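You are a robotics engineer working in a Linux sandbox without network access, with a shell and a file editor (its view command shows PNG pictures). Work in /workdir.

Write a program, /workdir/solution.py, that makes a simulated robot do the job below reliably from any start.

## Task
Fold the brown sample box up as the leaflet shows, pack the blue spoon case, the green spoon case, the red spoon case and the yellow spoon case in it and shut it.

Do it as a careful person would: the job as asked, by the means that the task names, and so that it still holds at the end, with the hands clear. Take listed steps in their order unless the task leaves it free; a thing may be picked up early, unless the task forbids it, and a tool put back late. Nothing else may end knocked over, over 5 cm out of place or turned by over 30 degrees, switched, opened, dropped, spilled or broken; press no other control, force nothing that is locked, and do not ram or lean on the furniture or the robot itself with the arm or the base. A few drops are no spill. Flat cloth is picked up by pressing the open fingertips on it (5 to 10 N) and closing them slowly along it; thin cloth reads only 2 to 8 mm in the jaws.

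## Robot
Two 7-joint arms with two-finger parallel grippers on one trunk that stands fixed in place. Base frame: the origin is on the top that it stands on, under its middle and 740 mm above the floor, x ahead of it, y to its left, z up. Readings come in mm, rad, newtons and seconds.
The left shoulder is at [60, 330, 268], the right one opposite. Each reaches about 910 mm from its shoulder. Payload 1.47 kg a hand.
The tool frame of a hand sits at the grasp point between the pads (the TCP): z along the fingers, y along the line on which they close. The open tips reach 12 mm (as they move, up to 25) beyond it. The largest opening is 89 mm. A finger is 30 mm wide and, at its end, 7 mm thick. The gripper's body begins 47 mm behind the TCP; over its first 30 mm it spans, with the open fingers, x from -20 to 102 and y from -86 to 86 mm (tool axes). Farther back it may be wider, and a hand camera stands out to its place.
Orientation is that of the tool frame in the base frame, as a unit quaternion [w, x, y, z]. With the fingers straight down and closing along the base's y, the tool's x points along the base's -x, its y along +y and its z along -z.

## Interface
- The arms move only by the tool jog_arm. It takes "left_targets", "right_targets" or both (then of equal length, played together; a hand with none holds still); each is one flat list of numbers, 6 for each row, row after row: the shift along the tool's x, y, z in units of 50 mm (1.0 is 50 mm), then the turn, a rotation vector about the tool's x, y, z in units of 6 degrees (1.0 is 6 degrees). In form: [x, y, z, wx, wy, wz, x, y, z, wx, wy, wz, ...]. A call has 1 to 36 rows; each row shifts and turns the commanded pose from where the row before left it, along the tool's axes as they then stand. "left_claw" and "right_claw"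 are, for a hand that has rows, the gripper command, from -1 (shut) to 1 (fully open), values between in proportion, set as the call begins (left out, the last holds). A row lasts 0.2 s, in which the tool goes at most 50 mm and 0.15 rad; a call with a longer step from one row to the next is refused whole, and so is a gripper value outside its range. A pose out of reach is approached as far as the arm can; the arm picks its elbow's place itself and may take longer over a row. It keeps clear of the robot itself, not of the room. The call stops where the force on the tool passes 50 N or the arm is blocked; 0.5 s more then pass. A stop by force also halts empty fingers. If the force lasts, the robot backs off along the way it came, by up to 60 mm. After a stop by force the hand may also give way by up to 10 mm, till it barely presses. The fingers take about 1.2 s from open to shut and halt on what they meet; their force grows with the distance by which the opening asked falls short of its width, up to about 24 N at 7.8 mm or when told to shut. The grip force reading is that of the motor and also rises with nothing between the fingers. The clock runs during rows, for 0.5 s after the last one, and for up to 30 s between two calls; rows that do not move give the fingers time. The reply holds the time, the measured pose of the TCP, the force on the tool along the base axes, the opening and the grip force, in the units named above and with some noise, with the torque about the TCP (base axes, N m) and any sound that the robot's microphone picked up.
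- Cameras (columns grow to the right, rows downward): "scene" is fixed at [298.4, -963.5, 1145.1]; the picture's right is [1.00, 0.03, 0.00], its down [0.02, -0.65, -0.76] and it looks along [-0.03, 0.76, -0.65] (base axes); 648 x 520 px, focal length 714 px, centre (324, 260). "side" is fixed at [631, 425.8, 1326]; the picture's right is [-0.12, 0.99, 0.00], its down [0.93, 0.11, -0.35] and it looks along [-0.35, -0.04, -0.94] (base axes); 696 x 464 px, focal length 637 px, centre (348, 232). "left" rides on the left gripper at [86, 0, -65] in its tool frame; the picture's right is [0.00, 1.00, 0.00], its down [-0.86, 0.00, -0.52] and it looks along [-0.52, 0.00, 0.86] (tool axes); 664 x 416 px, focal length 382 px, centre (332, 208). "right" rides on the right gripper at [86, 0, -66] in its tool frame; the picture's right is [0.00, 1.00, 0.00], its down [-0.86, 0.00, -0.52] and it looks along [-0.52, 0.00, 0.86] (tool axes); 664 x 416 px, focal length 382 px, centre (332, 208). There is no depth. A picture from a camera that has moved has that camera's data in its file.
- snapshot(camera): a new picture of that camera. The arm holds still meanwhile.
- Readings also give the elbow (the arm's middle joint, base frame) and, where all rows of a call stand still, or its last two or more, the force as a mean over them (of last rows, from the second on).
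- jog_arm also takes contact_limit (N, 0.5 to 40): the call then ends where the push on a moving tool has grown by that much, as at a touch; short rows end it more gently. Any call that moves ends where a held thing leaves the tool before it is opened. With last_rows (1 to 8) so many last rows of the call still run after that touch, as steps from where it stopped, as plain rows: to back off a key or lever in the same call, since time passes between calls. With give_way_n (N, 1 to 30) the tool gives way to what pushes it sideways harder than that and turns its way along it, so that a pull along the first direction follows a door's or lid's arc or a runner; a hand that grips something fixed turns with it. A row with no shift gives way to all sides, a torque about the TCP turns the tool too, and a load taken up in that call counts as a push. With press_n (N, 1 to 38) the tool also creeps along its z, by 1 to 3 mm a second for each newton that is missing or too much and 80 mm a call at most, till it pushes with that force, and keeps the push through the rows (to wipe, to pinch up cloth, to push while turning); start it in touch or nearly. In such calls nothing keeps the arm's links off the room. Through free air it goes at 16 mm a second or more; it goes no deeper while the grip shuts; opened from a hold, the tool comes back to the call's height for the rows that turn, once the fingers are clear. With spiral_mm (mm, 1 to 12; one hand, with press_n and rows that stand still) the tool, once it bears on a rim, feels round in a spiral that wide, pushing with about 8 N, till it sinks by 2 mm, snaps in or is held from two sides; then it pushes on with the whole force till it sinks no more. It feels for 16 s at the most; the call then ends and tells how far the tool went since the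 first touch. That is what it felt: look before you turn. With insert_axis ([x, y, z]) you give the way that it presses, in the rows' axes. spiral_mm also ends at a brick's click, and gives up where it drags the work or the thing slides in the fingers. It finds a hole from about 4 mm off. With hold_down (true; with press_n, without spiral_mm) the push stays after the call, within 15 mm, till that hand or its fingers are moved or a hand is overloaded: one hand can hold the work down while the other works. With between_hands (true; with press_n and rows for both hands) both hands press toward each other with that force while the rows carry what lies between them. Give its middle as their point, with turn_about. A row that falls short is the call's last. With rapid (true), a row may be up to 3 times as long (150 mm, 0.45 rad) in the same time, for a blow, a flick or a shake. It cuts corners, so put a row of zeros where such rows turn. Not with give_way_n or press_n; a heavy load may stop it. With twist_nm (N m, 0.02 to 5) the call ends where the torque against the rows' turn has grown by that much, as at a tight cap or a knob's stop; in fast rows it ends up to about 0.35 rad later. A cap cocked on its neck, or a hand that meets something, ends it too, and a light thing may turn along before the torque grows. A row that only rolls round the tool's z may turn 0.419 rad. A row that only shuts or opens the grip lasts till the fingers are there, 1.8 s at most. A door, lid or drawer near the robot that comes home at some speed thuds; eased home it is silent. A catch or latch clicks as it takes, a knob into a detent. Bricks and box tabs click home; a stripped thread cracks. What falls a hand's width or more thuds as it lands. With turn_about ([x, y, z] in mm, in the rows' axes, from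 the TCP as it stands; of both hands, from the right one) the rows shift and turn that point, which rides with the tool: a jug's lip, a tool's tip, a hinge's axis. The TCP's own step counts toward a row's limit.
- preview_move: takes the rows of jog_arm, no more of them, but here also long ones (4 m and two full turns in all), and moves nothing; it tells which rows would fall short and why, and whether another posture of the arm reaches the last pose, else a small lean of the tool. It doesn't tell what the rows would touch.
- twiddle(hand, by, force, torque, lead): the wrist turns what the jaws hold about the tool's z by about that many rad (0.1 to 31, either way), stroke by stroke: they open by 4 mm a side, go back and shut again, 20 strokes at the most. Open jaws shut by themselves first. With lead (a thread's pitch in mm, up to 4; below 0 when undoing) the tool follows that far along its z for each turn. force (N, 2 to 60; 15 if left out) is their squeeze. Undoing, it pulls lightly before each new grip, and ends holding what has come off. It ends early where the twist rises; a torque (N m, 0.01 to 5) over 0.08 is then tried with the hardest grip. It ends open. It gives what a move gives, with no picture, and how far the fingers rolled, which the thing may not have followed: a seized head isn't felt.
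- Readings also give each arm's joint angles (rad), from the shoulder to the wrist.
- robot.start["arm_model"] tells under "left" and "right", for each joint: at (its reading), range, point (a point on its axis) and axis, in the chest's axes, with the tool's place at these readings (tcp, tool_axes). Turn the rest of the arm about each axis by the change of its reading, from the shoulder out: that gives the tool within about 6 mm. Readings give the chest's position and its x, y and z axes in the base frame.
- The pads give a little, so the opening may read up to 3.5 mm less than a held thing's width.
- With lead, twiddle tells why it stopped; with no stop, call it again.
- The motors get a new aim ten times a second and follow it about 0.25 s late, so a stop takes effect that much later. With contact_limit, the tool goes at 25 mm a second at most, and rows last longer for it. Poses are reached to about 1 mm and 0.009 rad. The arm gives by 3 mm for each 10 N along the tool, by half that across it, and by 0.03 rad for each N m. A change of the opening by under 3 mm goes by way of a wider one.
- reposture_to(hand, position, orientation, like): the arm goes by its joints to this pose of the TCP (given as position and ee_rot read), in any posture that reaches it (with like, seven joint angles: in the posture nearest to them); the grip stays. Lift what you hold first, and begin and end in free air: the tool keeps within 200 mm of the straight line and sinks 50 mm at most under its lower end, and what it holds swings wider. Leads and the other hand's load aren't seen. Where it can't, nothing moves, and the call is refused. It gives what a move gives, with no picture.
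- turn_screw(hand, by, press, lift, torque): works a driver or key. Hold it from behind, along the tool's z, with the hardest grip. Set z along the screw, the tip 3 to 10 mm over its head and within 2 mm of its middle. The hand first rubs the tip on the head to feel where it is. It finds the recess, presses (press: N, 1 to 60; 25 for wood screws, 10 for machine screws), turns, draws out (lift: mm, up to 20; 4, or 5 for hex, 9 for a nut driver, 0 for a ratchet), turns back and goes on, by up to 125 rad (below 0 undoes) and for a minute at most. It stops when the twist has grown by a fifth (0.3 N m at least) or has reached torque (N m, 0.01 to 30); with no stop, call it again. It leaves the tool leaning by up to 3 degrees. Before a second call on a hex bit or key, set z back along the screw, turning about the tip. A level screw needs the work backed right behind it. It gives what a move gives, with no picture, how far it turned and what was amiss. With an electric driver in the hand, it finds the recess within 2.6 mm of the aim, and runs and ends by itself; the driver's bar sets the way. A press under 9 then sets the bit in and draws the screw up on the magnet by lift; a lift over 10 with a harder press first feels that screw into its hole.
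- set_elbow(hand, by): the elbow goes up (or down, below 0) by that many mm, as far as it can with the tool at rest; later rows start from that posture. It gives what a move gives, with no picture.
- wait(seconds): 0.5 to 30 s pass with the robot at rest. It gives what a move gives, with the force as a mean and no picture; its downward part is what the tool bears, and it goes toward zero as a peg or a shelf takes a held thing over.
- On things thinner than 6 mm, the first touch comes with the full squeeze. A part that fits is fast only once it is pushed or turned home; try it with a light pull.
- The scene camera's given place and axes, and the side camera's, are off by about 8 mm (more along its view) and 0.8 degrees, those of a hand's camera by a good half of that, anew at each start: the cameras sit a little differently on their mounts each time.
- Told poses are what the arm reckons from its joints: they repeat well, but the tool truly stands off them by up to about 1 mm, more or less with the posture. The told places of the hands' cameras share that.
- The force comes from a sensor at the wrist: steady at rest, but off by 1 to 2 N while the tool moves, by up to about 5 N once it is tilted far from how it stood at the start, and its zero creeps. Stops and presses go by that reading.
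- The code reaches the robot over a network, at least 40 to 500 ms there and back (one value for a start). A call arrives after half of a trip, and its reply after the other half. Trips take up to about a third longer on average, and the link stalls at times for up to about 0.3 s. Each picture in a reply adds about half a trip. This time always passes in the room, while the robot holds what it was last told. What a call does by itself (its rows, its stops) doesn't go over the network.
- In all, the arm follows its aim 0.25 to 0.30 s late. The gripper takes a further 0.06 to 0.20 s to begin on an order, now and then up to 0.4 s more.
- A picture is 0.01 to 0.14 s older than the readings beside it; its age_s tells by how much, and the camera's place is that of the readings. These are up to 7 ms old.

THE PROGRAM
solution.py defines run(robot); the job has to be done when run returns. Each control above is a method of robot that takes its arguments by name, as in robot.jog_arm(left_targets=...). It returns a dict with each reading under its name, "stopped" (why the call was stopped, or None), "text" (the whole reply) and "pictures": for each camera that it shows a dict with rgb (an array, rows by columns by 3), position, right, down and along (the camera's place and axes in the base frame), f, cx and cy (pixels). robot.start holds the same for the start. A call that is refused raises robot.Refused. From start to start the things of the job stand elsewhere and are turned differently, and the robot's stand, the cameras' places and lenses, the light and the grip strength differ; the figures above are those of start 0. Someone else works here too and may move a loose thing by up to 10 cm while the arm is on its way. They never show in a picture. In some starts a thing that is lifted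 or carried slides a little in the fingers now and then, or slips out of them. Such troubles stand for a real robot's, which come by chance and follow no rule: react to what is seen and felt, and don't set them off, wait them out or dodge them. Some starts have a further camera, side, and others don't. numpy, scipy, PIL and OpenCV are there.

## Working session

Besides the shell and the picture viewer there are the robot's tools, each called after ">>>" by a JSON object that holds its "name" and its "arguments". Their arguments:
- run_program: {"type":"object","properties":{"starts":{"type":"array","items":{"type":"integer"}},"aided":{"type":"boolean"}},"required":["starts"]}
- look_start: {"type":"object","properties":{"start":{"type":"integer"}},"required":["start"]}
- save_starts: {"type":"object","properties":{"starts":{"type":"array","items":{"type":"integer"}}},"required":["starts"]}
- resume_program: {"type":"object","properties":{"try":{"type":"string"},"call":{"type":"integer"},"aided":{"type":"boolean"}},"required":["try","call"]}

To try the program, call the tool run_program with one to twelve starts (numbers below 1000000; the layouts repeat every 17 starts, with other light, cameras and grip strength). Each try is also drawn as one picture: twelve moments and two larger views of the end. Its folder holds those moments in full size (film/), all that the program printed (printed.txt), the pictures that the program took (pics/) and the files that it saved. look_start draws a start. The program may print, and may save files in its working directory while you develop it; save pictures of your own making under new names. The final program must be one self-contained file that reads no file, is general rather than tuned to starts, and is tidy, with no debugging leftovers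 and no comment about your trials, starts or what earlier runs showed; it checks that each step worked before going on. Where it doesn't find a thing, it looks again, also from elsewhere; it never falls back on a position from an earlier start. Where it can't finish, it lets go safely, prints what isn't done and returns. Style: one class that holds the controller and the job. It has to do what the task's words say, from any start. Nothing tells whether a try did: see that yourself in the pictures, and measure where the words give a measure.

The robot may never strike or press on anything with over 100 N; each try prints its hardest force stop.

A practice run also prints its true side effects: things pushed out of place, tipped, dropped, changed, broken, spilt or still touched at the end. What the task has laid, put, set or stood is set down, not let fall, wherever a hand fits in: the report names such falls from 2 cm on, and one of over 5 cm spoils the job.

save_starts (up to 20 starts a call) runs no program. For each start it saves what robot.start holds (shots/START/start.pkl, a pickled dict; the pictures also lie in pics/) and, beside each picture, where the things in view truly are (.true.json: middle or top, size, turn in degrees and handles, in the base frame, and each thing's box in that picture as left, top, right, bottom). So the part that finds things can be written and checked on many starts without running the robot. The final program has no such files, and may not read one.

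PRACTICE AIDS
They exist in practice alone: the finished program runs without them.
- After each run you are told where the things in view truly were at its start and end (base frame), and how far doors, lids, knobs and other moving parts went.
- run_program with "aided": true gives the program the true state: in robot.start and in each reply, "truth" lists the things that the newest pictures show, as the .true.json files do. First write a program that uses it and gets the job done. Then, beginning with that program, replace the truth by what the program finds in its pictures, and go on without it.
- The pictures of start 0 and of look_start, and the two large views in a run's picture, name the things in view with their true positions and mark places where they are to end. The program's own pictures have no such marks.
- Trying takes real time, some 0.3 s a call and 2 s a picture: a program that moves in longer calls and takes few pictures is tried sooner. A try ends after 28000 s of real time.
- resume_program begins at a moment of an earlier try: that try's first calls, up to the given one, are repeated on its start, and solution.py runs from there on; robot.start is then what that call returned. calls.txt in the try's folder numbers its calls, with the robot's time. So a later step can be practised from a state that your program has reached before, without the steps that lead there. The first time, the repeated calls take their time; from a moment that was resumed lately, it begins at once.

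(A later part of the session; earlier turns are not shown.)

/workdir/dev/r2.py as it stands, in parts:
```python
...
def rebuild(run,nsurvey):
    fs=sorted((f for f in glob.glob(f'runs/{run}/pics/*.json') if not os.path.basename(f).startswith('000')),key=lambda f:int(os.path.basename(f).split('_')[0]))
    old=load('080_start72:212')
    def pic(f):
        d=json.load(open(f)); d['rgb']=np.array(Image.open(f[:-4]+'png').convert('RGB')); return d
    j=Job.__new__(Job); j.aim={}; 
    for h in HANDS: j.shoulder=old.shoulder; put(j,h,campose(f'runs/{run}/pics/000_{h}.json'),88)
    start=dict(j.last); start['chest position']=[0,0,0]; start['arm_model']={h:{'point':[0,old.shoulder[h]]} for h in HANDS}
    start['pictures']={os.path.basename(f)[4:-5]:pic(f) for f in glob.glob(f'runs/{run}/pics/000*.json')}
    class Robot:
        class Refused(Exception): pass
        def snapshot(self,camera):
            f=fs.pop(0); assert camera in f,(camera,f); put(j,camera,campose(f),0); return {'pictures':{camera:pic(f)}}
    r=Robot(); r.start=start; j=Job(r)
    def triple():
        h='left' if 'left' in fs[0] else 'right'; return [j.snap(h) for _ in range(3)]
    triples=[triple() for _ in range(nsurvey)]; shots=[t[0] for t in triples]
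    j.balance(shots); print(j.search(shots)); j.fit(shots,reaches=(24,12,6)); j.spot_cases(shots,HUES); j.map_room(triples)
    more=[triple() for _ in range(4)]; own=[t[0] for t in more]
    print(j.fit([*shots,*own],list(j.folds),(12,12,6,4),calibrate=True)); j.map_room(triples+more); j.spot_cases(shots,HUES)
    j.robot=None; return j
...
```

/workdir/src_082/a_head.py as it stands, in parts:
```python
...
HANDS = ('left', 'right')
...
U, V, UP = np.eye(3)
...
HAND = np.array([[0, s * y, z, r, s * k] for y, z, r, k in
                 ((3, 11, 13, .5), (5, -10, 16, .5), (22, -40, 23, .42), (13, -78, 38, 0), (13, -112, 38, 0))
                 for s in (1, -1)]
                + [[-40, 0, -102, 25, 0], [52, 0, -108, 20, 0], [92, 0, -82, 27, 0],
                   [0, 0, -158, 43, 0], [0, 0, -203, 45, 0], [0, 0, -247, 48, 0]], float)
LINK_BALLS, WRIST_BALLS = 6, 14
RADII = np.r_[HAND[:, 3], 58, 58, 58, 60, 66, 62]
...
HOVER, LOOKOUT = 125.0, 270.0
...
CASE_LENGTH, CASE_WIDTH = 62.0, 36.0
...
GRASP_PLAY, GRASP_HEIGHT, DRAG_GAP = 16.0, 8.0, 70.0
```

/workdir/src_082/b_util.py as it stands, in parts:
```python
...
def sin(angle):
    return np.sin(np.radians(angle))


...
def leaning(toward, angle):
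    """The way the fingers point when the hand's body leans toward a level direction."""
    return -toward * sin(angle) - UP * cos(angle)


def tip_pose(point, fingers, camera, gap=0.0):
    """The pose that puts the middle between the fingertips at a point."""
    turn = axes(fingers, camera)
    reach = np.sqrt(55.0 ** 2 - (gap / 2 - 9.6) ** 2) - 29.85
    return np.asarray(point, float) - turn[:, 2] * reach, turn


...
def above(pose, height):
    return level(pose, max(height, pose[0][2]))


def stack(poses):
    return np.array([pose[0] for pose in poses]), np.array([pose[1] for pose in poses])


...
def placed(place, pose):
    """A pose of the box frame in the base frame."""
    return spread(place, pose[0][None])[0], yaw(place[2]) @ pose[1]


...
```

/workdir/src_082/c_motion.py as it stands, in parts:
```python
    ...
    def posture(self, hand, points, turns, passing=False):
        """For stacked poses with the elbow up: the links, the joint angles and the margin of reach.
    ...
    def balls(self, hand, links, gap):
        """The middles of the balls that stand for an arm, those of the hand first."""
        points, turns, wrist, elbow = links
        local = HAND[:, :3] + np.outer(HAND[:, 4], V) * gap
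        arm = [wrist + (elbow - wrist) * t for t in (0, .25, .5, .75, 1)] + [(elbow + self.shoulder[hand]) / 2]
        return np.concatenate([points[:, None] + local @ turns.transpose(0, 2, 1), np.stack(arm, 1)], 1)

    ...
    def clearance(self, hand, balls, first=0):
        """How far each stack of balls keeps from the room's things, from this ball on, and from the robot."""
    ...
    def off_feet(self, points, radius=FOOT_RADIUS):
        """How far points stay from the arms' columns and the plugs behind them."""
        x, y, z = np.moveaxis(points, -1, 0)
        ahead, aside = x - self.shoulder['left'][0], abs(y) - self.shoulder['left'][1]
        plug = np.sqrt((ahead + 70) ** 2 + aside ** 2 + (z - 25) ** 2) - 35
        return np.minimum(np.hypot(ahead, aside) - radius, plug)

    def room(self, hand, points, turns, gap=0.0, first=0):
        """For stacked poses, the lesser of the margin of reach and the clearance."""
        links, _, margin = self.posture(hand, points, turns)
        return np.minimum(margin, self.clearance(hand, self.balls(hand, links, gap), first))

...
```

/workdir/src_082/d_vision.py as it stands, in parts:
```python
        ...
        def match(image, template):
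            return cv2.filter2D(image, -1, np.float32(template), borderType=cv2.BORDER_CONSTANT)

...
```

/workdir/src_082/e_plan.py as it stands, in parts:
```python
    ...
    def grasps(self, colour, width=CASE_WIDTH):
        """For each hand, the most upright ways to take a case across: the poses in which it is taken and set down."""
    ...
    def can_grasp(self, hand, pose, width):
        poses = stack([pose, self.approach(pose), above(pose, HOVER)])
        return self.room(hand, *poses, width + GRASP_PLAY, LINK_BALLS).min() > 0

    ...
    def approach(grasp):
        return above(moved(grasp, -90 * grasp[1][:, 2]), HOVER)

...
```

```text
truly, at the start (base frame, mm): brown sample box middle [214.0, -27.0, 2.0], turned 83.0 degrees; blue spoon case middle [286.0, 330.0, 14.0], turned -159.0 degrees; brown sample box inside top [213.0, -26.0, 3.0], turned 83.0 degrees; green spoon case middle [193.0, 300.0, 14.0], turned -164.0 degrees; red spoon case middle [309.0, 260.0, 14.0], turned -166.0 degrees; yellow spoon case middle [216.0, 230.0, 14.0], turned -160.0 degrees; brown sample box right front ear middle [320.0, 76.0, 2.0], turned to -0.0 degrees (shut 90.0, open 0.0); brown sample box inner wall middle [357.0, -44.0, 2.0], turned to 0.0 degrees (shut 90.0, open 0.0); brown sample box wall top middle [331.0, -41.0, 2.0], turned to -0.0 degrees (shut 90.0, open 0.0); brown sample box front wall middle [304.0, -37.0, 2.0], turned to -0.0 degrees (shut 90.0, open 0.0); brown sample box right side middle [228.0, 88.0, 2.0], turned to 0.0 degrees (shut 90.0, open 0.0); steel tray middle [251.0, 280.0, 6.0], turned -162.0 degrees; brown sample box left front ear middle [292.0, -152.0, 2.0], turned to -0.0 degrees (shut 90.0, open 0.0); brown sample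 box right back ear middle [139.0, 98.0, 2.0], turned to 0.0 degrees (shut 90.0, open 0.0); brown sample box left side middle [201.0, -141.0, 2.0], turned to 0.0 degrees (shut 90.0, open 0.0); brown sample box back wall middle [125.0, -16.0, 2.0], turned to -0.0 degrees (shut 90.0, open 0.0)
truly, at the end (base frame, mm): brown sample box middle [328.0, 55.0, 2.0], turned 176.0 degrees; blue spoon case middle [287.0, 24.0, 13.0], turned 175.0 degrees; brown sample box inside top [328.0, 53.0, 3.0], turned 176.0 degrees; green spoon case middle [290.0, 79.0, 13.0], turned 176.0 degrees; red spoon case middle [368.0, 20.0, 13.0], turned 177.0 degrees; yellow spoon case middle [365.0, 75.0, 13.0], turned -4.0 degrees; brown sample box wall top middle [333.0, 118.0, 49.0], turned to 88.5 degrees (shut 90.0, open 0.0); brown sample box lid middle [328.0, 48.0, 48.0], turned to 93.2 degrees (shut 90.0, open 0.0); brown sample box back wall middle [323.0, -12.0, 25.0], turned to 87.3 degrees (shut 90.0, open 0.0); brown sample box lid flap middle [332.0, 110.0, 28.0], turned to 86.4 degrees (shut 90.0, open 0.0); brown sample box front wall middle [333.0, 122.0, 25.0], turned to 89.4 degrees (shut 90.0, open 0.0); brown sample box inner wall middle [333.0, 115.0, 26.0], turned to 90.6 degrees (shut 90.0, open 0.0); brown sample box right back ear middle [258.0, -3.0, 25.0], turned to 89.4 degrees (shut 90.0, open 0.0); brown sample box left back ear middle [389.0, -13.0, 25.0], turned to 89.4 degrees (shut 90.0, open 0.0); brown sample box right front ear middle [270.0, 123.0, 25.0], turned to 89.6 degrees (shut 90.0, open 0.0); brown sample box left front ear middle [395.0, 114.0, 25.0], turned to 89.6 degrees (shut 90.0, open 0.0)
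truly, parts that move: brown sample box right front ear turns from 90 (shut) to 0 (open) degrees: -0 at the start, -73.4 to 150.5 on the way, 89.6 at the end; brown sample box inner wall turns from 90 (shut) to 0 (open) degrees: 0 at the start, -6.1 to 108.3 on the way, 90.6 at the end; brown sample box wall top turns from 90 (shut) to 0 (open) degrees: -0 at the start, -0 to 98.6 on the way, 88.5 at the end; brown sample box front wall turns from 90 (shut) to 0 (open) degrees: -0 at the start, -0.1 to 90.6 on the way, 89.4 at the end; brown sample box right side turns from 90 (shut) to 0 (open) degrees: 0 at the start, 0 to 160.1 on the way, 89.3 at the end; brown sample box left front ear turns from 90 (shut) to 0 (open) degrees: -0 at the start, -71.8 to 151.2 on the way, 89.6 at the end; brown sample box right back ear turns from 90 (shut) to 0 (open) degrees: 0 at the start, -73.4 to 152.4 on the way, 89.4 at the end; brown sample box left side turns from 90 (shut) to 0 (open) degrees: 0 at the start, 0 to 159.6 on the way, 89.3 at the end
The box is folded, packed and shut.

start 228: the program ran to its end; ended at 1297 s after 752 calls; force stops 0; side effects: none; picture: runs/082_start228/film.png
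truly, at the start (base frame, mm): brown sample box middle [180.0, 9.0, 2.0], turned 97.0 degrees; blue spoon case middle [272.0, 220.0, 14.0], turned 90.0 degrees; brown sample box inside top [178.0, 9.0, 3.0], turned 97.0 degrees; green spoon case middle [277.0, 318.0, 14.0], turned 85.0 degrees; red spoon case middle [198.0, 223.0, 14.0], turned 83.0 degrees; yellow spoon case middle [203.0, 321.0, 14.0], turned 89.0 degrees; brown sample box inner wall middle [322.0, 27.0, 2.0], turned to 0.0 degrees (shut 90.0, open 0.0); brown sample box wall top middle [296.0, 24.0, 2.0], turned to -0.0 degrees (shut 90.0, open 0.0); brown sample box front wall middle [269.0, 21.0, 2.0], turned to -0.0 degrees (shut 90.0, open 0.0); brown sample box right front ear middle [257.0, 135.0, 2.0], turned to -0.0 degrees (shut 90.0, open 0.0); brown sample box left front ear middle [286.0, -93.0, 2.0], turned to -0.0 degrees (shut 90.0, open 0.0); brown sample box right side middle [166.0, 124.0, 2.0], turned to 0.0 degrees (shut 90.0, open 0.0); brown sample box left side middle [194.0, -105.0, 2.0], turned to 0.0 degrees (shut 90.0, open 0.0); steel tray middle [238.0, 271.0, 6.0], turned 87.0 degrees; brown sample box back wall middle [90.0, -2.0, 2.0], turned to -0.0 degrees (shut 90.0, open 0.0); brown sample box right back ear middle [77.0, 113.0, 2.0], turned to 0.0 degrees (shut 90.0, open 0.0)
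truly, at the end (base frame, mm): brown sample box middle [300.0, 18.0, 2.0], turned -170.0 degrees; blue spoon case middle [267.0, -21.0, 13.0], turned -171.0 degrees; brown sample box inside top [300.0, 16.0, 3.0], turned -170.0 degrees; green spoon case middle [257.0, 35.0, 13.0], turned -170.0 degrees; red spoon case middle [345.0, -3.0, 13.0], turned 10.0 degrees; yellow spoon case middle [338.0, 48.0, 13.0], turned 9.0 degrees; brown sample box wall top middle [289.0, 81.0, 49.0], turned to 87.8 degrees (shut 90.0, open 0.0); brown sample box front wall middle [289.0, 84.0, 25.0], turned to 89.4 degrees (shut 90.0, open 0.0); brown sample box inner wall middle [290.0, 77.0, 26.0], turned to 91.4 degrees (shut 90.0, open 0.0); brown sample box lid flap middle [290.0, 72.0, 25.0], turned to 85.2 degrees (shut 90.0, open 0.0); brown sample box right front ear middle [228.0, 70.0, 25.0], turned to 89.6 degrees (shut 90.0, open 0.0); brown sample box left front ear middle [351.0, 91.0, 25.0], turned to 89.6 degrees (shut 90.0, open 0.0); brown sample box lid middle [301.0, 11.0, 46.0], turned to 94.5 degrees (shut 90.0, open 0.0); brown sample box right lid wing middle [215.0, -1.0, 29.0], turned to 91.4 degrees (shut 90.0, open 0.0); brown sample box left lid wing middle [386.0, 28.0, 29.0], turned to 90.4 degrees (shut 90.0, open 0.0); brown sample box right side middle [210.0, 2.0, 25.0], turned to 89.5 degrees (shut 90.0, open 0.0)
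truly, parts that move: brown sample box inner wall turns from 90 (shut) to 0 (open) degrees: 0 at the start, -5.6 to 108.3 on the way, 91.4 at the end; brown sample box wall top turns from 90 (shut) to 0 (open) degrees: -0 at the start, -0 to 98.6 on the way, 87.8 at the end; brown sample box front wall turns from 90 (shut) to 0 (open) degrees: -0 at the start, -0 to 90.6 on the way, 89.4 at the end; brown sample box right front ear turns from 90 (shut) to 0 (open) degrees: -0 at the start, -73.5 to 151.9 on the way, 89.6 at the end; brown sample box left front ear turns from 90 (shut) to 0 (open) degrees: -0 at the start, -54.6 to 152.6 on the way, 89.6 at the end; brown sample box right side turns from 90 (shut) to 0 (open) degrees: 0 at the start, 0 to 160.1 on the way, 89.5 at the end; brown sample box left side turns from 90 (shut) to 0 (open) degrees: 0 at the start, 0 to 155 on the way, 89.1 at the end; brown sample box back wall turns from 90 (shut) to 0 (open) degrees: -0 at the start, -0.2 to 90.6 on the way, 87.4 at the end
Trying the yellow again: the left arm was refused its way: it found no way there; nothing moved.
Trying the yellow again: the left arm was refused its way: it found no way there; nothing moved.
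Trying the yellow again: the left arm was refused its way: it found no way there; nothing moved.
Trying the yellow again: the left arm was refused its way: it found no way there; nothing moved.
The box is folded, packed and shut.

start 229: the program ran to its end; ended at 1256 s after 652 calls; force stops 0; side effects: none; picture: runs/082_start229/film.png
truly, at the start (base frame, mm): brown sample box middle [64.0, -163.0, 2.0], turned -86.0 degrees; blue spoon case middle [103.0, -537.0, 14.0], turned 0.0 degrees; brown sample box inside top [66.0, -163.0, 3.0], turned -86.0 degrees; green spoon case middle [201.0, -543.0, 14.0], turned -5.0 degrees; red spoon case middle [108.0, -463.0, 14.0], turned -7.0 degrees; yellow spoon case middle [205.0, -469.0, 14.0], turned -1.0 degrees; box leaflet middle [491.0, -116.0, 133.0], turned -74.0 degrees; brown sample box lid flap middle [319.0, -145.0, 2.0], turned to 0.0 degrees (shut 90.0, open 0.0); blue t-shirt middle [281.0, -751.0, 22.0], its own corners (two of the hem, then the upper outer ends) [[440.0, -860.0, 40.0], [171.0, -851.0, 34.0], [124.0, -728.0, 20.0], [419.0, -705.0, 36.0]], the middle of its top edge [246.0, -626.0, 44.0], 23% lying open; laundry basket middle [285.0, -750.0, 25.0], turned -90.0 degrees; brown sample box left lid wing middle [234.0, -46.0, 2.0], turned to 0.0 degrees (shut 90.0, open 0.0); brown sample box lid middle [239.0, -151.0, 2.0], turned to -0.0 degrees (shut 90.0, open 0.0); steel tray middle [154.0, -503.0, 6.0], turned -3.0 degrees; brown sample box right lid wing middle [249.0, -255.0, 2.0], turned to 0.0 degrees (shut 90.0, open 0.0); brown sample box left back ear middle [145.0, -42.0, 2.0], turned to 0.0 degrees (shut 90.0, open 0.0); brown sample box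 back wall middle [154.0, -157.0, 2.0], turned to -0.0 degrees (shut 90.0, open 0.0)
truly, at the end (base frame, mm): brown sample box middle [269.0, 163.0, 2.0], turned -44.0 degrees; blue spoon case middle [261.0, 209.0, 13.0], turned -44.0 degrees; brown sample box inside top [270.0, 164.0, 3.0], turned -44.0 degrees; green spoon case middle [319.0, 159.0, 13.0], turned -44.0 degrees; red spoon case middle [222.0, 174.0, 13.0], turned -43.0 degrees; yellow spoon case middle [279.0, 120.0, 13.0], turned 136.0 degrees; brown sample box wall top middle [225.0, 117.0, 49.0], turned to 87.1 degrees (shut 90.0, open 0.0); brown sample box lid middle [274.0, 168.0, 48.0], turned to 93.5 degrees (shut 90.0, open 0.0); brown sample box back wall middle [316.0, 212.0, 25.0], turned to 87.4 degrees (shut 90.0, open 0.0); brown sample box front wall middle [223.0, 115.0, 25.0], turned to 89.4 degrees (shut 90.0, open 0.0); brown sample box lid flap middle [231.0, 123.0, 27.0], turned to 86.1 degrees (shut 90.0, open 0.0); brown sample box inner wall middle [228.0, 120.0, 26.0], turned to 92.0 degrees (shut 90.0, open 0.0); brown sample box right back ear middle [360.0, 163.0, 25.0], turned to 89.5 degrees (shut 90.0, open 0.0); brown sample box left front ear middle [180.0, 160.0, 25.0], turned to 89.6 degrees (shut 90.0, open 0.0); brown sample box right front ear middle [270.0, 74.0, 25.0], turned to 89.6 degrees (shut 90.0, open 0.0); brown sample box right lid wing middle [334.0, 106.0, 30.0], turned to 91.4 degrees (shut 90.0, open 0.0)
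truly, parts that move: brown sample box lid flap turns from 90 (shut) to 0 (open) degrees: 0 at the start, 0 to 143.6 on the way, 86.1 at the end; brown sample box left lid wing turns from 90 (shut) to 0 (open) degrees: 0 at the start, 0 to 165.5 on the way, 91.9 at the end; brown sample box lid turns from 90 (shut) to 0 (open) degrees: -0 at the start, -0.1 to 93.5 on the way, 93.5 at the end; brown sample box right lid wing turns from 90 (shut) to 0 (open) degrees: 0 at the start, 0 to 164.6 on the way, 91.4 at the end; brown sample box left back ear turns from 90 (shut) to 0 (open) degrees: 0 at the start, -38.4 to 155.5 on the way, 89.5 at the end; brown sample box back wall turns from 90 (shut) to 0 (open) degrees: -0 at the start, -0.2 to 90.6 on the way, 87.4 at the end; brown sample box left side turns from 90 (shut) to 0 (open) degrees: 0 at the start, 0 to 150.3 on the way, 89.4 at the end; brown sample box right back ear turns from 90 (shut) to 0 (open) degrees: 0 at the start, -44.5 to 156 on the way, 89.5 at the end
The box is folded, packed and shut.

start 230: the program ran to its end; ended at 1405 s after 650 calls; force stops 0; side effects: none; picture: runs/082_start230/film.png
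truly, at the start (base frame, mm): brown sample box middle [32.0, -169.0, 2.0], turned -89.0 degrees; blue spoon case middle [265.0, -446.0, 14.0], turned 177.0 degrees; brown sample box inside top [33.0, -169.0, 3.0], turned -89.0 degrees; green spoon case middle [167.0, -437.0, 14.0], turned 172.0 degrees; red spoon case middle [257.0, -520.0, 14.0], turned 170.0 degrees; yellow spoon case middle [160.0, -510.0, 14.0], turned 176.0 degrees; box leaflet middle [502.0, -120.0, 133.0], turned -89.0 degrees; brown sample box lid flap middle [287.0, -164.0, 2.0], turned to 0.0 degrees (shut 90.0, open 0.0); blue t-shirt middle [281.0, -751.0, 22.0], its own corners (two of the hem, then the upper outer ends) [[440.0, -860.0, 40.0], [171.0, -851.0, 34.0], [124.0, -728.0, 20.0], [419.0, -705.0, 36.0]], the middle of its top edge [246.0, -626.0, 44.0], 23% lying open; brown sample box left lid wing middle [208.0, -61.0, 2.0], turned to 0.0 degrees (shut 90.0, open 0.0); laundry basket middle [285.0, -750.0, 25.0], turned -90.0 degrees; brown sample box lid middle [207.0, -166.0, 2.0], turned to -0.0 degrees (shut 90.0, open 0.0); brown sample box right lid wing middle [212.0, -270.0, 2.0], turned to 0.0 degrees (shut 90.0, open 0.0); steel tray middle [212.0, -478.0, 6.0], turned 174.0 degrees; brown sample box left back ear middle [119.0, -52.0, 2.0], turned to 0.0 degrees (shut 90.0, open 0.0); brown sample box back wall middle [122.0, -167.0, 2.0], turned to -0.0 degrees (shut 90.0, open 0.0)
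truly, at the end (base frame, mm): brown sample box middle [258.0, 174.0, 2.0], turned -64.0 degrees; blue spoon case middle [274.0, 223.0, 13.0], turned 117.0 degrees; brown sample box inside top [260.0, 174.0, 3.0], turned -64.0 degrees; green spoon case middle [220.0, 202.0, 13.0], turned 116.0 degrees; red spoon case middle [307.0, 153.0, 13.0], turned -64.0 degrees; brown sample box wall top middle [201.0, 145.0, 49.0], turned to 86.9 degrees (shut 90.0, open 0.0); brown sample box lid middle [264.0, 177.0, 48.0], turned to 93.0 degrees (shut 90.0, open 0.0); brown sample box back wall middle [319.0, 204.0, 25.0], turned to 87.3 degrees (shut 90.0, open 0.0); brown sample box lid flap middle [209.0, 149.0, 29.0], turned to 86.6 degrees (shut 90.0, open 0.0); brown sample box front wall middle [198.0, 144.0, 25.0], turned to 89.4 degrees (shut 90.0, open 0.0); brown sample box inner wall middle [205.0, 147.0, 26.0], turned to 92.2 degrees (shut 90.0, open 0.0); brown sample box left back ear middle [286.0, 260.0, 25.0], turned to 89.4 degrees (shut 90.0, open 0.0); brown sample box right front ear middle [229.0, 89.0, 25.0], turned to 89.6 degrees (shut 90.0, open 0.0); brown sample box left front ear middle [173.0, 201.0, 25.0], turned to 89.6 degrees (shut 90.0, open 0.0); brown sample box right lid wing middle [301.0, 98.0, 31.0], turned to 90.3 degrees (shut 90.0, open 0.0); brown sample box left lid wing middle [223.0, 253.0, 31.0], turned to 91.3 degrees (shut 90.0, open 0.0)
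truly, parts that move: brown sample box lid flap turns from 90 (shut) to 0 (open) degrees: 0 at the start, 0 to 141.9 on the way, 86.6 at the end; brown sample box left lid wing turns from 90 (shut) to 0 (open) degrees: 0 at the start, 0 to 163.4 on the way, 91.3 at the end; brown sample box lid turns from 90 (shut) to 0 (open) degrees: -0 at the start, -0.1 to 93 on the way, 93 at the end; brown sample box right lid wing turns from 90 (shut) to 0 (open) degrees: 0 at the start, 0 to 161.5 on the way, 90.3 at the end; brown sample box left back ear turns from 90 (shut) to 0 (open) degrees: 0 at the start, -34.4 to 153 on the way, 89.4 at the end; brown sample box back wall turns from 90 (shut) to 0 (open) degrees: -0 at the start, -0.3 to 90.6 on the way, 87.3 at the end; brown sample box left side turns from 90 (shut) to 0 (open) degrees: 0 at the start, 0 to 149.2 on the way, 89.1 at the end; brown sample box right back ear turns from 90 (shut) to 0 (open) degrees: 0 at the start, -44.9 to 154.7 on the way, 89.4 at the end
The box is folded, packed and shut.

start 231: the program ran to its end; ended at 1268 s after 641 calls; force stops 0; side effects: none; picture: runs/082_start231/film.png
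truly, at the start (base frame, mm): brown sample box middle [240.0, 2.0, 2.0], turned 112.0 degrees; blue spoon case middle [291.0, 291.0, 14.0], turned 94.0 degrees; brown sample box inside top [239.0, 2.0, 3.0], turned 112.0 degrees; green spoon case middle [289.0, 389.0, 14.0], turned 89.0 degrees; red spoon case middle [217.0, 289.0, 14.0], turned 87.0 degrees; yellow spoon case middle [215.0, 387.0, 14.0], turned 93.0 degrees; brown sample box inner wall middle [374.0, 55.0, 2.0], turned to -0.0 degrees (shut 90.0, open 0.0); brown sample box wall top middle [349.0, 46.0, 2.0], turned to -0.0 degrees (shut 90.0, open 0.0); brown sample box front wall middle [324.0, 36.0, 2.0], turned to -0.0 degrees (shut 90.0, open 0.0); brown sample box left front ear middle [369.0, -70.0, 2.0], turned to -0.0 degrees (shut 90.0, open 0.0); brown sample box right front ear middle [284.0, 143.0, 2.0], turned to -0.0 degrees (shut 90.0, open 0.0); brown sample box left side middle [283.0, -105.0, 2.0], turned to 0.0 degrees (shut 90.0, open 0.0); brown sample box right side middle [198.0, 109.0, 2.0], turned to 0.0 degrees (shut 90.0, open 0.0); brown sample box back wall middle [157.0, -31.0, 2.0], turned to -0.0 degrees (shut 90.0, open 0.0); brown sample box left back ear middle [200.0, -138.0, 2.0], turned to 0.0 degrees (shut 90.0, open 0.0); steel tray middle [253.0, 339.0, 6.0], turned 91.0 degrees
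truly, at the end (base frame, mm): brown sample box middle [305.0, 42.0, 2.0], turned -179.0 degrees; blue spoon case middle [265.0, 9.0, 13.0], turned -178.0 degrees; brown sample box inside top [305.0, 40.0, 3.0], turned -179.0 degrees; green spoon case middle [253.0, 66.0, 13.0], turned 2.0 degrees; red spoon case middle [346.0, 8.0, 13.0], turned 1.0 degrees; yellow spoon case middle [343.0, 65.0, 13.0], turned -179.0 degrees; brown sample box wall top middle [304.0, 106.0, 49.0], turned to 87.0 degrees (shut 90.0, open 0.0); brown sample box front wall middle [304.0, 109.0, 25.0], turned to 89.4 degrees (shut 90.0, open 0.0); brown sample box inner wall middle [304.0, 102.0, 26.0], turned to 92.1 degrees (shut 90.0, open 0.0); brown sample box lid flap middle [304.0, 97.0, 28.0], turned to 86.4 degrees (shut 90.0, open 0.0); brown sample box right front ear middle [241.0, 105.0, 25.0], turned to 89.6 degrees (shut 90.0, open 0.0); brown sample box left front ear middle [367.0, 106.0, 25.0], turned to 89.6 degrees (shut 90.0, open 0.0); brown sample box lid middle [305.0, 35.0, 48.0], turned to 93.3 degrees (shut 90.0, open 0.0); brown sample box right lid wing middle [218.0, 36.0, 30.0], turned to 91.0 degrees (shut 90.0, open 0.0); brown sample box right side middle [213.0, 41.0, 25.0], turned to 89.3 degrees (shut 90.0, open 0.0); brown sample box left lid wing middle [391.0, 39.0, 30.0], turned to 92.1 degrees (shut 90.0, open 0.0)
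truly, parts that move: brown sample box inner wall turns from 90 (shut) to 0 (open) degrees: -0 at the start, -5.2 to 108.6 on the way, 92.1 at the end; brown sample box wall top turns from 90 (shut) to 0 (open) degrees: -0 at the start, -0 to 98.1 on the way, 87 at the end; brown sample box front wall turns from 90 (shut) to 0 (open) degrees: -0 at the start, -0 to 90.6 on the way, 89.4 at the end; brown sample box left front ear turns from 90 (shut) to 0 (open) degrees: -0 at the start, -57.4 to 152.6 on the way, 89.6 at the end; brown sample box right front ear turns from 90 (shut) to 0 (open) degrees: -0 at the start, -71.2 to 152.2 on the way, 89.6 at the end; brown sample box left side turns from 90 (shut) to 0 (open) degrees: 0 at the start, 0 to 155.7 on the way, 89.1 at the end; brown sample box right side turns from 90 (shut) to 0 (open) degrees: 0 at the start, 0 to 159.5 on the way, 89.3 at the end; brown sample box back wall turns from 90 (shut) to 0 (open) degrees: -0 at the start, -0.3 to 90.6 on the way, 87.4 at the end
Trying the yellow again: the left arm was refused its way: it found no way there; nothing moved.
The box is folded, packed and shut.

start 232: the program ran to its end; ended at 1037 s after 602 calls; force stops 0; side effects: none; picture: runs/082_start232/film.png
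truly, at the start (base frame, mm): brown sample box middle [247.0, 84.0, 2.0], turned 94.0 degrees; blue spoon case middle [215.0, 316.0, 14.0], turned 5.0 degrees; brown sample box inside top [246.0, 84.0, 3.0], turned 94.0 degrees; green spoon case middle [313.0, 319.0, 14.0], turned 0.0 degrees; red spoon case middle [212.0, 389.0, 14.0], turned -2.0 degrees; yellow spoon case middle [310.0, 393.0, 14.0], turned 4.0 degrees; blue t-shirt middle [19.0, 601.0, 22.0], its own corners (two of the hem, then the upper outer ends) [[-140.0, 710.0, 40.0], [130.0, 701.0, 34.0], [176.0, 578.0, 20.0], [-119.0, 555.0, 36.0]], the middle of its top edge [54.0, 476.0, 44.0], 23% lying open; laundry basket middle [15.0, 600.0, 25.0], turned 90.0 degrees; brown sample box inner wall middle [391.0, 95.0, 2.0], turned to -0.0 degrees (shut 90.0, open 0.0); brown sample box left front ear middle [348.0, -24.0, 2.0], turned to -0.0 degrees (shut 90.0, open 0.0); brown sample box wall top middle [364.0, 93.0, 2.0], turned to -0.0 degrees (shut 90.0, open 0.0); brown sample box front wall middle [337.0, 91.0, 2.0], turned to -0.0 degrees (shut 90.0, open 0.0); brown sample box left side middle [256.0, -31.0, 2.0], turned to 0.0 degrees (shut 90.0, open 0.0); brown sample box right front ear middle [331.0, 205.0, 2.0], turned to -0.0 degrees (shut 90.0, open 0.0); brown sample box right side middle [239.0, 199.0, 2.0], turned to 0.0 degrees (shut 90.0, open 0.0); brown sample box left back ear middle [167.0, -38.0, 2.0], turned to 0.0 degrees (shut 90.0, open 0.0)
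truly, at the end (base frame, mm): brown sample box middle [307.0, 14.0, 2.0], turned -172.0 degrees; blue spoon case middle [272.0, -23.0, 13.0], turned 8.0 degrees; brown sample box inside top [307.0, 13.0, 3.0], turned -172.0 degrees; green spoon case middle [261.0, 32.0, 13.0], turned 8.0 degrees; red spoon case middle [349.0, -13.0, 13.0], turned -173.0 degrees; yellow spoon case middle [339.0, 42.0, 13.0], turned -172.0 degrees; brown sample box wall top middle [298.0, 77.0, 49.0], turned to 88.0 degrees (shut 90.0, open 0.0); brown sample box front wall middle [298.0, 81.0, 25.0], turned to 89.4 degrees (shut 90.0, open 0.0); brown sample box lid flap middle [299.0, 69.0, 29.0], turned to 86.7 degrees (shut 90.0, open 0.0); brown sample box inner wall middle [299.0, 73.0, 26.0], turned to 91.1 degrees (shut 90.0, open 0.0); brown sample box right front ear middle [236.0, 69.0, 25.0], turned to 89.6 degrees (shut 90.0, open 0.0); brown sample box left front ear middle [360.0, 86.0, 25.0], turned to 89.6 degrees (shut 90.0, open 0.0); brown sample box lid middle [308.0, 7.0, 48.0], turned to 92.9 degrees (shut 90.0, open 0.0); brown sample box right lid wing middle [222.0, -2.0, 31.0], turned to 92.0 degrees (shut 90.0, open 0.0); brown sample box left lid wing middle [393.0, 22.0, 31.0], turned to 91.6 degrees (shut 90.0, open 0.0); brown sample box right side middle [216.0, 2.0, 25.0], turned to 89.2 degrees (shut 90.0, open 0.0)
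truly, parts that move: brown sample box inner wall turns from 90 (shut) to 0 (open) degrees: -0 at the start, -4.5 to 109.3 on the way, 91.1 at the end; brown sample box left front ear turns from 90 (shut) to 0 (open) degrees: -0 at the start, -59.2 to 149.1 on the way, 89.6 at the end; brown sample box wall top turns from 90 (shut) to 0 (open) degrees: -0 at the start, -0 to 98.7 on the way, 88 at the end; brown sample box front wall turns from 90 (shut) to 0 (open) degrees: -0 at the start, -0.1 to 90.7 on the way, 89.4 at the end; brown sample box left side turns from 90 (shut) to 0 (open) degrees: 0 at the start, 0 to 156.2 on the way, 89.1 at the end; brown sample box right front ear turns from 90 (shut) to 0 (open) degrees: -0 at the start, -52.8 to 151.9 on the way, 89.6 at the end; brown sample box right side turns from 90 (shut) to 0 (open) degrees: 0 at the start, 0 to 154.5 on the way, 89.2 at the end; brown sample box left back ear turns from 90 (shut) to 0 (open) degrees: 0 at the start, -59.1 to 155 on the way, 89.4 at the end
Trying the front wall again: the box is not where it was.
The box is folded, packed and shut.

start 233: the program ran to its end; ended at 1345 s after 710 calls; force stops 0; side effects: none; picture: runs/082_start233/film.png
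truly, at the start (base frame, mm): brown sample box middle [161.0, 144.0, 2.0], turned -99.0 degrees; blue spoon case middle [214.0, -73.0, 14.0], turned -96.0 degrees; brown sample box inside top [163.0, 143.0, 3.0], turned -99.0 degrees; green spoon case middle [198.0, -170.0, 14.0], turned -101.0 degrees; red spoon case middle [287.0, -85.0, 14.0], turned -103.0 degrees; yellow spoon case middle [271.0, -181.0, 14.0], turned -97.0 degrees; box leaflet middle [559.0, 183.0, 133.0], turned -82.0 degrees; brown sample box left lid wing middle [354.0, 218.0, 2.0], turned to 0.0 degrees (shut 90.0, open 0.0); brown sample box lid flap middle [413.0, 102.0, 2.0], turned to 0.0 degrees (shut 90.0, open 0.0); brown sample box lid middle [334.0, 115.0, 2.0], turned to -0.0 degrees (shut 90.0, open 0.0); brown sample box left back ear middle [268.0, 242.0, 2.0], turned to 0.0 degrees (shut 90.0, open 0.0); brown sample box back wall middle [250.0, 129.0, 2.0], turned to -0.0 degrees (shut 90.0, open 0.0); brown sample box right lid wing middle [319.0, 11.0, 2.0], turned to 0.0 degrees (shut 90.0, open 0.0); blue t-shirt middle [331.0, -400.0, 22.0], its own corners (two of the hem, then the upper outer ends) [[491.0, -510.0, 40.0], [221.0, -501.0, 34.0], [174.0, -378.0, 20.0], [469.0, -354.0, 36.0]], the middle of its top edge [296.0, -276.0, 44.0], 23% lying open; laundry basket middle [335.0, -400.0, 25.0], turned -90.0 degrees; brown sample box left side middle [180.0, 257.0, 2.0], turned to 0.0 degrees (shut 90.0, open 0.0)
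truly, at the end (base frame, mm): brown sample box middle [305.0, 104.0, 2.0], turned -2.0 degrees; blue spoon case middle [264.0, 139.0, 13.0], turned -2.0 degrees; brown sample box inside top [305.0, 106.0, 3.0], turned -2.0 degrees; green spoon case middle [264.0, 82.0, 13.0], turned -2.0 degrees; red spoon case middle [344.0, 135.0, 13.0], turned -2.0 degrees; yellow spoon case middle [343.0, 79.0, 13.0], turned 178.0 degrees; brown sample box lid middle [305.0, 111.0, 47.0], turned to 94.2 degrees (shut 90.0, open 0.0); brown sample box back wall middle [308.0, 172.0, 25.0], turned to 87.4 degrees (shut 90.0, open 0.0); brown sample box right back ear middle [373.0, 165.0, 25.0], turned to 89.5 degrees (shut 90.0, open 0.0); brown sample box left back ear middle [242.0, 170.0, 25.0], turned to 89.5 degrees (shut 90.0, open 0.0); brown sample box right lid wing middle [392.0, 106.0, 29.0], turned to 90.1 degrees (shut 90.0, open 0.0); brown sample box left lid wing middle [218.0, 112.0, 29.0], turned to 89.1 degrees (shut 90.0, open 0.0); brown sample box wall top middle [303.0, 41.0, 49.0], turned to 87.6 degrees (shut 90.0, open 0.0); brown sample box right side middle [397.0, 101.0, 25.0], turned to 89.5 degrees (shut 90.0, open 0.0); brown sample box left side middle [214.0, 108.0, 25.0], turned to 89.5 degrees (shut 90.0, open 0.0); brown sample box lid flap middle [303.0, 49.0, 26.0], turned to 85.5 degrees (shut 90.0, open 0.0)
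truly, parts that move: brown sample box left lid wing turns from 90 (shut) to 0 (open) degrees: 0 at the start, 0 to 167.2 on the way, 89.1 at the end; brown sample box lid flap turns from 90 (shut) to 0 (open) degrees: 0 at the start, 0 to 140.6 on the way, 85.5 at the end; brown sample box lid turns from 90 (shut) to 0 (open) degrees: -0 at the start, -0.3 to 94.2 on the way, 94.2 at the end; brown sample box left back ear turns from 90 (shut) to 0 (open) degrees: 0 at the start, -36.8 to 153.2 on the way, 89.5 at the end; brown sample box back wall turns from 90 (shut) to 0 (open) degrees: -0 at the start, -0.4 to 90.6 on the way, 87.4 at the end; brown sample box right lid wing turns from 90 (shut) to 0 (open) degrees: 0 at the start, 0 to 163 on the way, 90.1 at the end; brown sample box left side turns from 90 (shut) to 0 (open) degrees: 0 at the start, 0 to 149.9 on the way, 89.5 at the end; brown sample box right back ear turns from 90 (shut) to 0 (open) degrees: 0 at the start, -54.8 to 154.9 on the way, 89.5 at the end
The box is folded, packed and shut.
```

```bash
cd /workdir && python - <<'EOF'
import glob,os,cv2,numpy as np
rows=[]
for s in (223,230):
    fs=sorted(glob.glob(f'runs/082_start{s}/pics/*.png'),key=lambda f:int(os.path.basename(f).split('_')[0]))
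    best=[]
    for f in fs[-22:]:
        im=cv2.imread(f); h=cv2.cvtColor(im,cv2.COLOR_BGR2HSV); H,S,V=h[...,0]*2.,h[...,1]/255,h[...,2]
        n=[((H>a)&(H<b)&(S>c)&(V>50)).sum() for a,b,c in ((195,245,.6),(95,175,.42),(-1,12,.65),(42,65,.7))]
        best.append((min(n),f))
    top=[f for _,f in sorted(best)[::-1][:1]]+[fs[-1]]; print(top)
    rows.append(np.concatenate([cv2.resize(cv2.imread(f),(664,416)) for f in top],1))
cv2.imwrite('v/check.png',np.concatenate(rows))
EOF
```

```text
['runs/082_start223/pics/587_left.png', 'runs/082_start223/pics/674_right.png']
['runs/082_start230/pics/625_left.png', 'runs/082_start230/pics/713_right.png']
```

View /workdir/v/check.png

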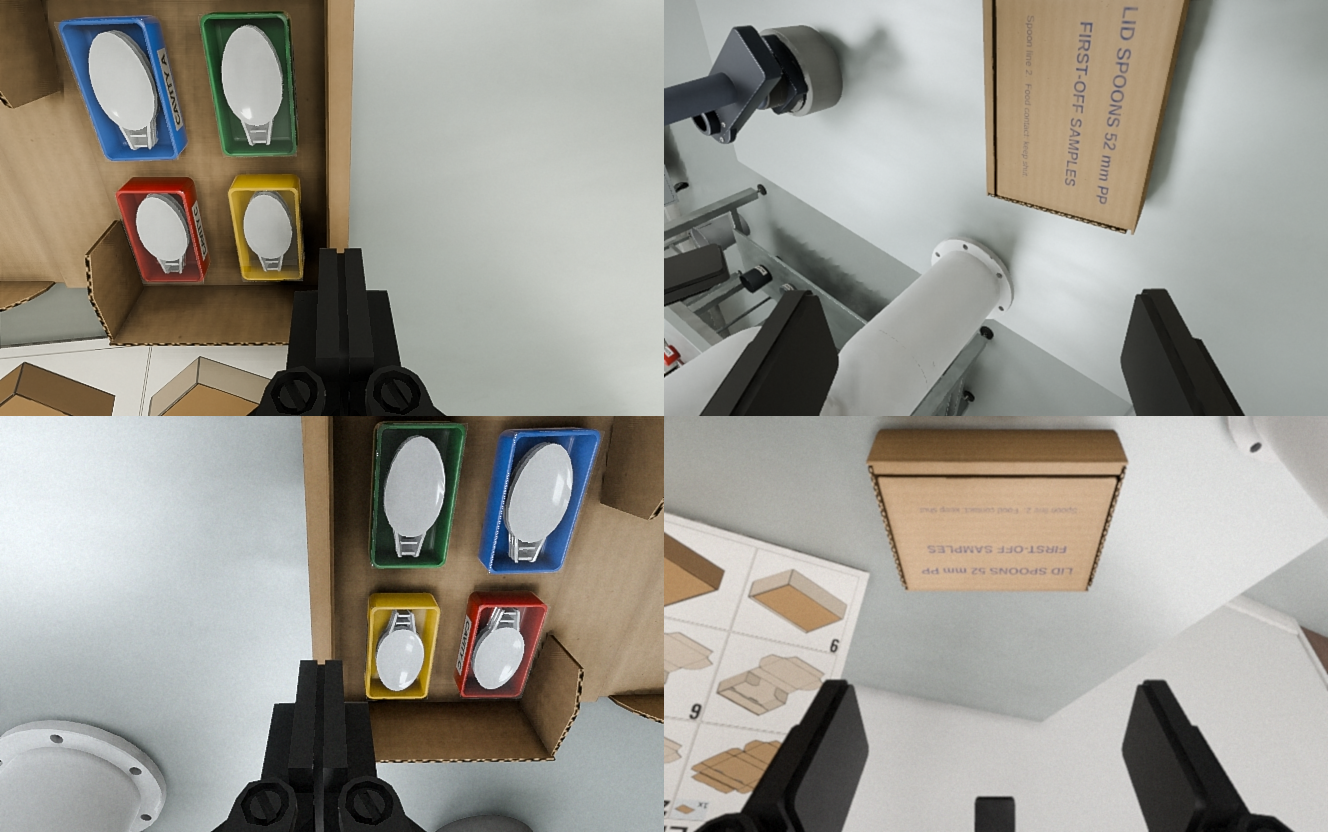

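View /workdir/runs/082_start226/film.png

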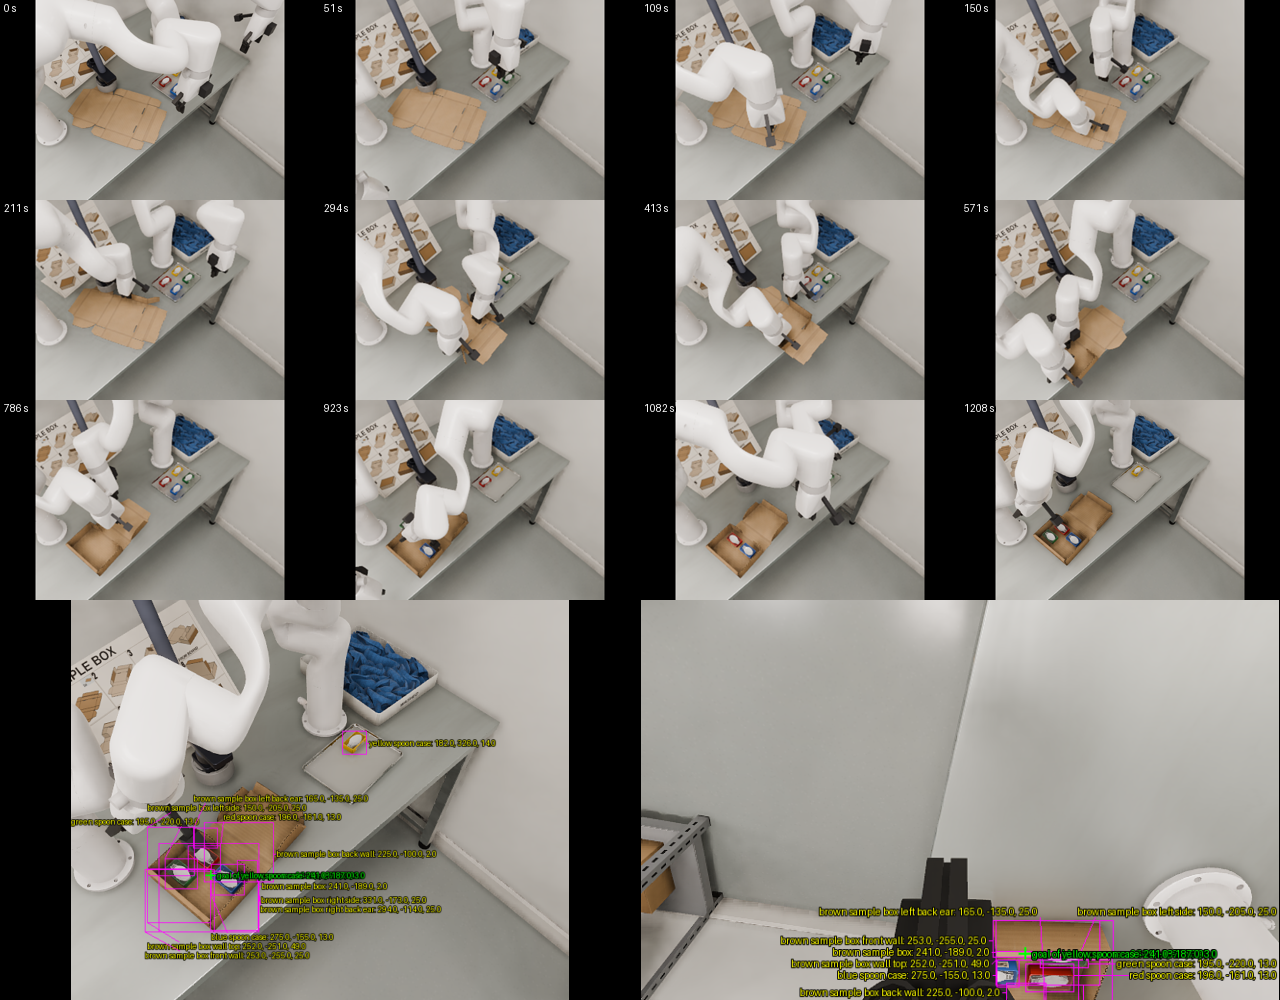

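```bash
cd /workdir && export OMP_NUM_THREADS=1 && cat > dev/r11.py <<'EOF'
from r2 import *
import re
run='082_start226'
seq=''.join(l.split()[3][0] for l in open(f'runs/{run}/calls.txt').read().splitlines()[:130])
n=len(re.findall('sjsjs',re.match(r'([jr]*sjsjs)*',seq)[0]))
j=rebuild(run,min(n,12)-4); pickle.dump(j.__dict__,open('sv/re_226.pkl','wb')); print(j.cases)
base=dict(j.cases)
for case in (base['yellow'],np.array([182,326,97.])):
  j.cases['yellow']=case
  for width in (CASE_WIDTH,CASE_LENGTH):
    res=[]
    for lean, tilt, turn, hand in itertools.product((0, 15, -15, 28, -28, 40, -40), (0, 8, -8), (0, 180), HANDS):
        frame = case + UP * (turn + 90 * (width == CASE_LENGTH))
        tips = (-8 * sin(lean), 0, GRASP_HEIGHT + 15 * abs(sin(lean)) + 30 * abs(sin(tilt)))
        pose = placed(frame, tip_pose(tips, leaning(U, lean) + V * sin(tilt), U, width))
        P=stack([pose, j.approach(pose), above(pose, HOVER)])
        links,_,m=j.posture(hand,*P); B=j.balls(hand,links,width+GRASP_PLAY)
        kept=np.interp(B[:, :len(HAND), 2], (80, 110), (83, 72))
        feet=(j.off_feet(B[:,:len(HAND)],kept)-RADII[:len(HAND)])
        res.append((round(j.room(hand,*P,width+GRASP_PLAY,LINK_BALLS).min(),1),hand,lean,tilt,turn,m.round().tolist(),j.clearance(hand,B,LINK_BALLS).round().tolist(),round(feet.min()),int(feet.min(0).argmin())))
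    print(case.round(),width); [print('  ',r) for r in sorted(res,reverse=True)[:4]]
    G=j.grasps('yellow',width)
    if width==CASE_LENGTH:
        for c in ('blue','red','green'): print('   to',c,[j.can_grasp(g.hand,placed(base[c]+UP*t,g.held),CASE_LENGTH) for g in G for t in (90,-90)])
EOF
timeout 90 python dev/r11.py
```

```text
Traceback (most recent call last):
  File "/workdir/dev/r11.py", line 6, in <module>
    j=rebuild(run,min(n,12)-4); pickle.dump(j.__dict__,open('sv/re_226.pkl','wb')); print(j.cases)
  File "/workdir/dev/r2.py", line 17, in rebuild
    r=Robot(); r.start=start; j=Job(r)
                                ~~~^^^
  File "/workdir/solution.py", line 313, in __init__
    self.table, self.daring, self.waiting, self.progress = np.zeros((0, 3)), 0, set(), start['time_s']
                                                                                       ~~~~~^^^^^^^^^^
KeyError: 'time_s'
```

```bash
cd /workdir && export OMP_NUM_THREADS=1 && sed -i "s/start=dict(j.last); /start=dict(j.last); start['time_s']=0; /" dev/r2.py && timeout 90 python dev/r11.py
```

```text
0.9003757126866201
0.9389671361502347
{'blue': array([262.9, 237.3,  99. ]), 'green': array([252.3, 333.6,  96. ]), 'red': array([191.6, 228.4,  90. ]), 'yellow': array([181.5, 326.2,  96. ])}
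[182. 326.  96.] 36.0
   (np.float64(-4.9), 'left', -40, 8, 0, [27.0, 31.0, 39.0], [-5.0, 47.0, 6.0], -5, 5)
   (np.float64(-7.8), 'left', 40, -8, 180, [36.0, 104.0, 54.0], [-8.0, 47.0, 6.0], -5, 4)
   (np.float64(-12.7), 'left', 40, 0, 180, [14.0, 81.0, 34.0], [-13.0, 35.0, -2.0], -13, 4)
   (np.float64(-12.7), 'left', -40, 0, 0, [2.0, 8.0, 19.0], [-13.0, 35.0, -2.0], -13, 5)
[182. 326.  96.] 62.0
   (np.float64(1.7), 'left', -40, -8, 0, [2.0, 2.0, 2.0], [18.0, 77.0, 18.0], 18, 12)
   (np.float64(-1.2), 'left', 40, 8, 180, [83.0, 157.0, 101.0], [-1.0, 86.0, 39.0], 28, 1)
   (np.float64(-1.7), 'left', 40, -8, 180, [79.0, 152.0, 97.0], [-2.0, 92.0, 39.0], 28, 1)
   (np.float64(-1.8), 'left', 28, 8, 180, [32.0, 100.0, 61.0], [20.0, 53.0, -2.0], 28, 1)
   to blue [np.False_, np.False_]
   to red [np.False_, np.False_]
   to green [np.False_, np.False_]
[182. 326.  97.] 36.0
   (np.float64(-3.5), 'left', -40, 8, 0, [26.0, 31.0, 39.0], [-4.0, 48.0, 7.0], -4, 5)
   (np.float64(-7.6), 'left', 40, -8, 180, [38.0, 106.0, 56.0], [-8.0, 48.0, 7.0], -4, 4)
   (np.float64(-11.2), 'left', -40, 0, 0, [2.0, 8.0, 19.0], [-11.0, 37.0, -0.0], -11, 5)
   (np.float64(-11.9), 'left', 40, 0, 180, [16.0, 83.0, 36.0], [-12.0, 37.0, -0.0], -11, 4)
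[182. 326.  97.] 62.0
   (np.float64(2.3), 'left', -40, -8, 0, [3.0, 3.0, 2.0], [19.0, 78.0, 19.0], 19, 12)
   (np.float64(-0.9), 'left', 28, 8, 180, [33.0, 100.0, 62.0], [21.0, 54.0, -1.0], 27, 1)
   (np.float64(-1.1), 'left', 40, 8, 180, [84.0, 157.0, 102.0], [-1.0, 87.0, 39.0], 28, 1)
   (np.float64(-1.6), 'left', 40, -8, 180, [79.0, 152.0, 97.0], [-2.0, 92.0, 39.0], 28, 1)
   to blue [np.False_, np.False_]
   to red [np.False_, np.False_]
   to green [np.False_, np.False_]
```

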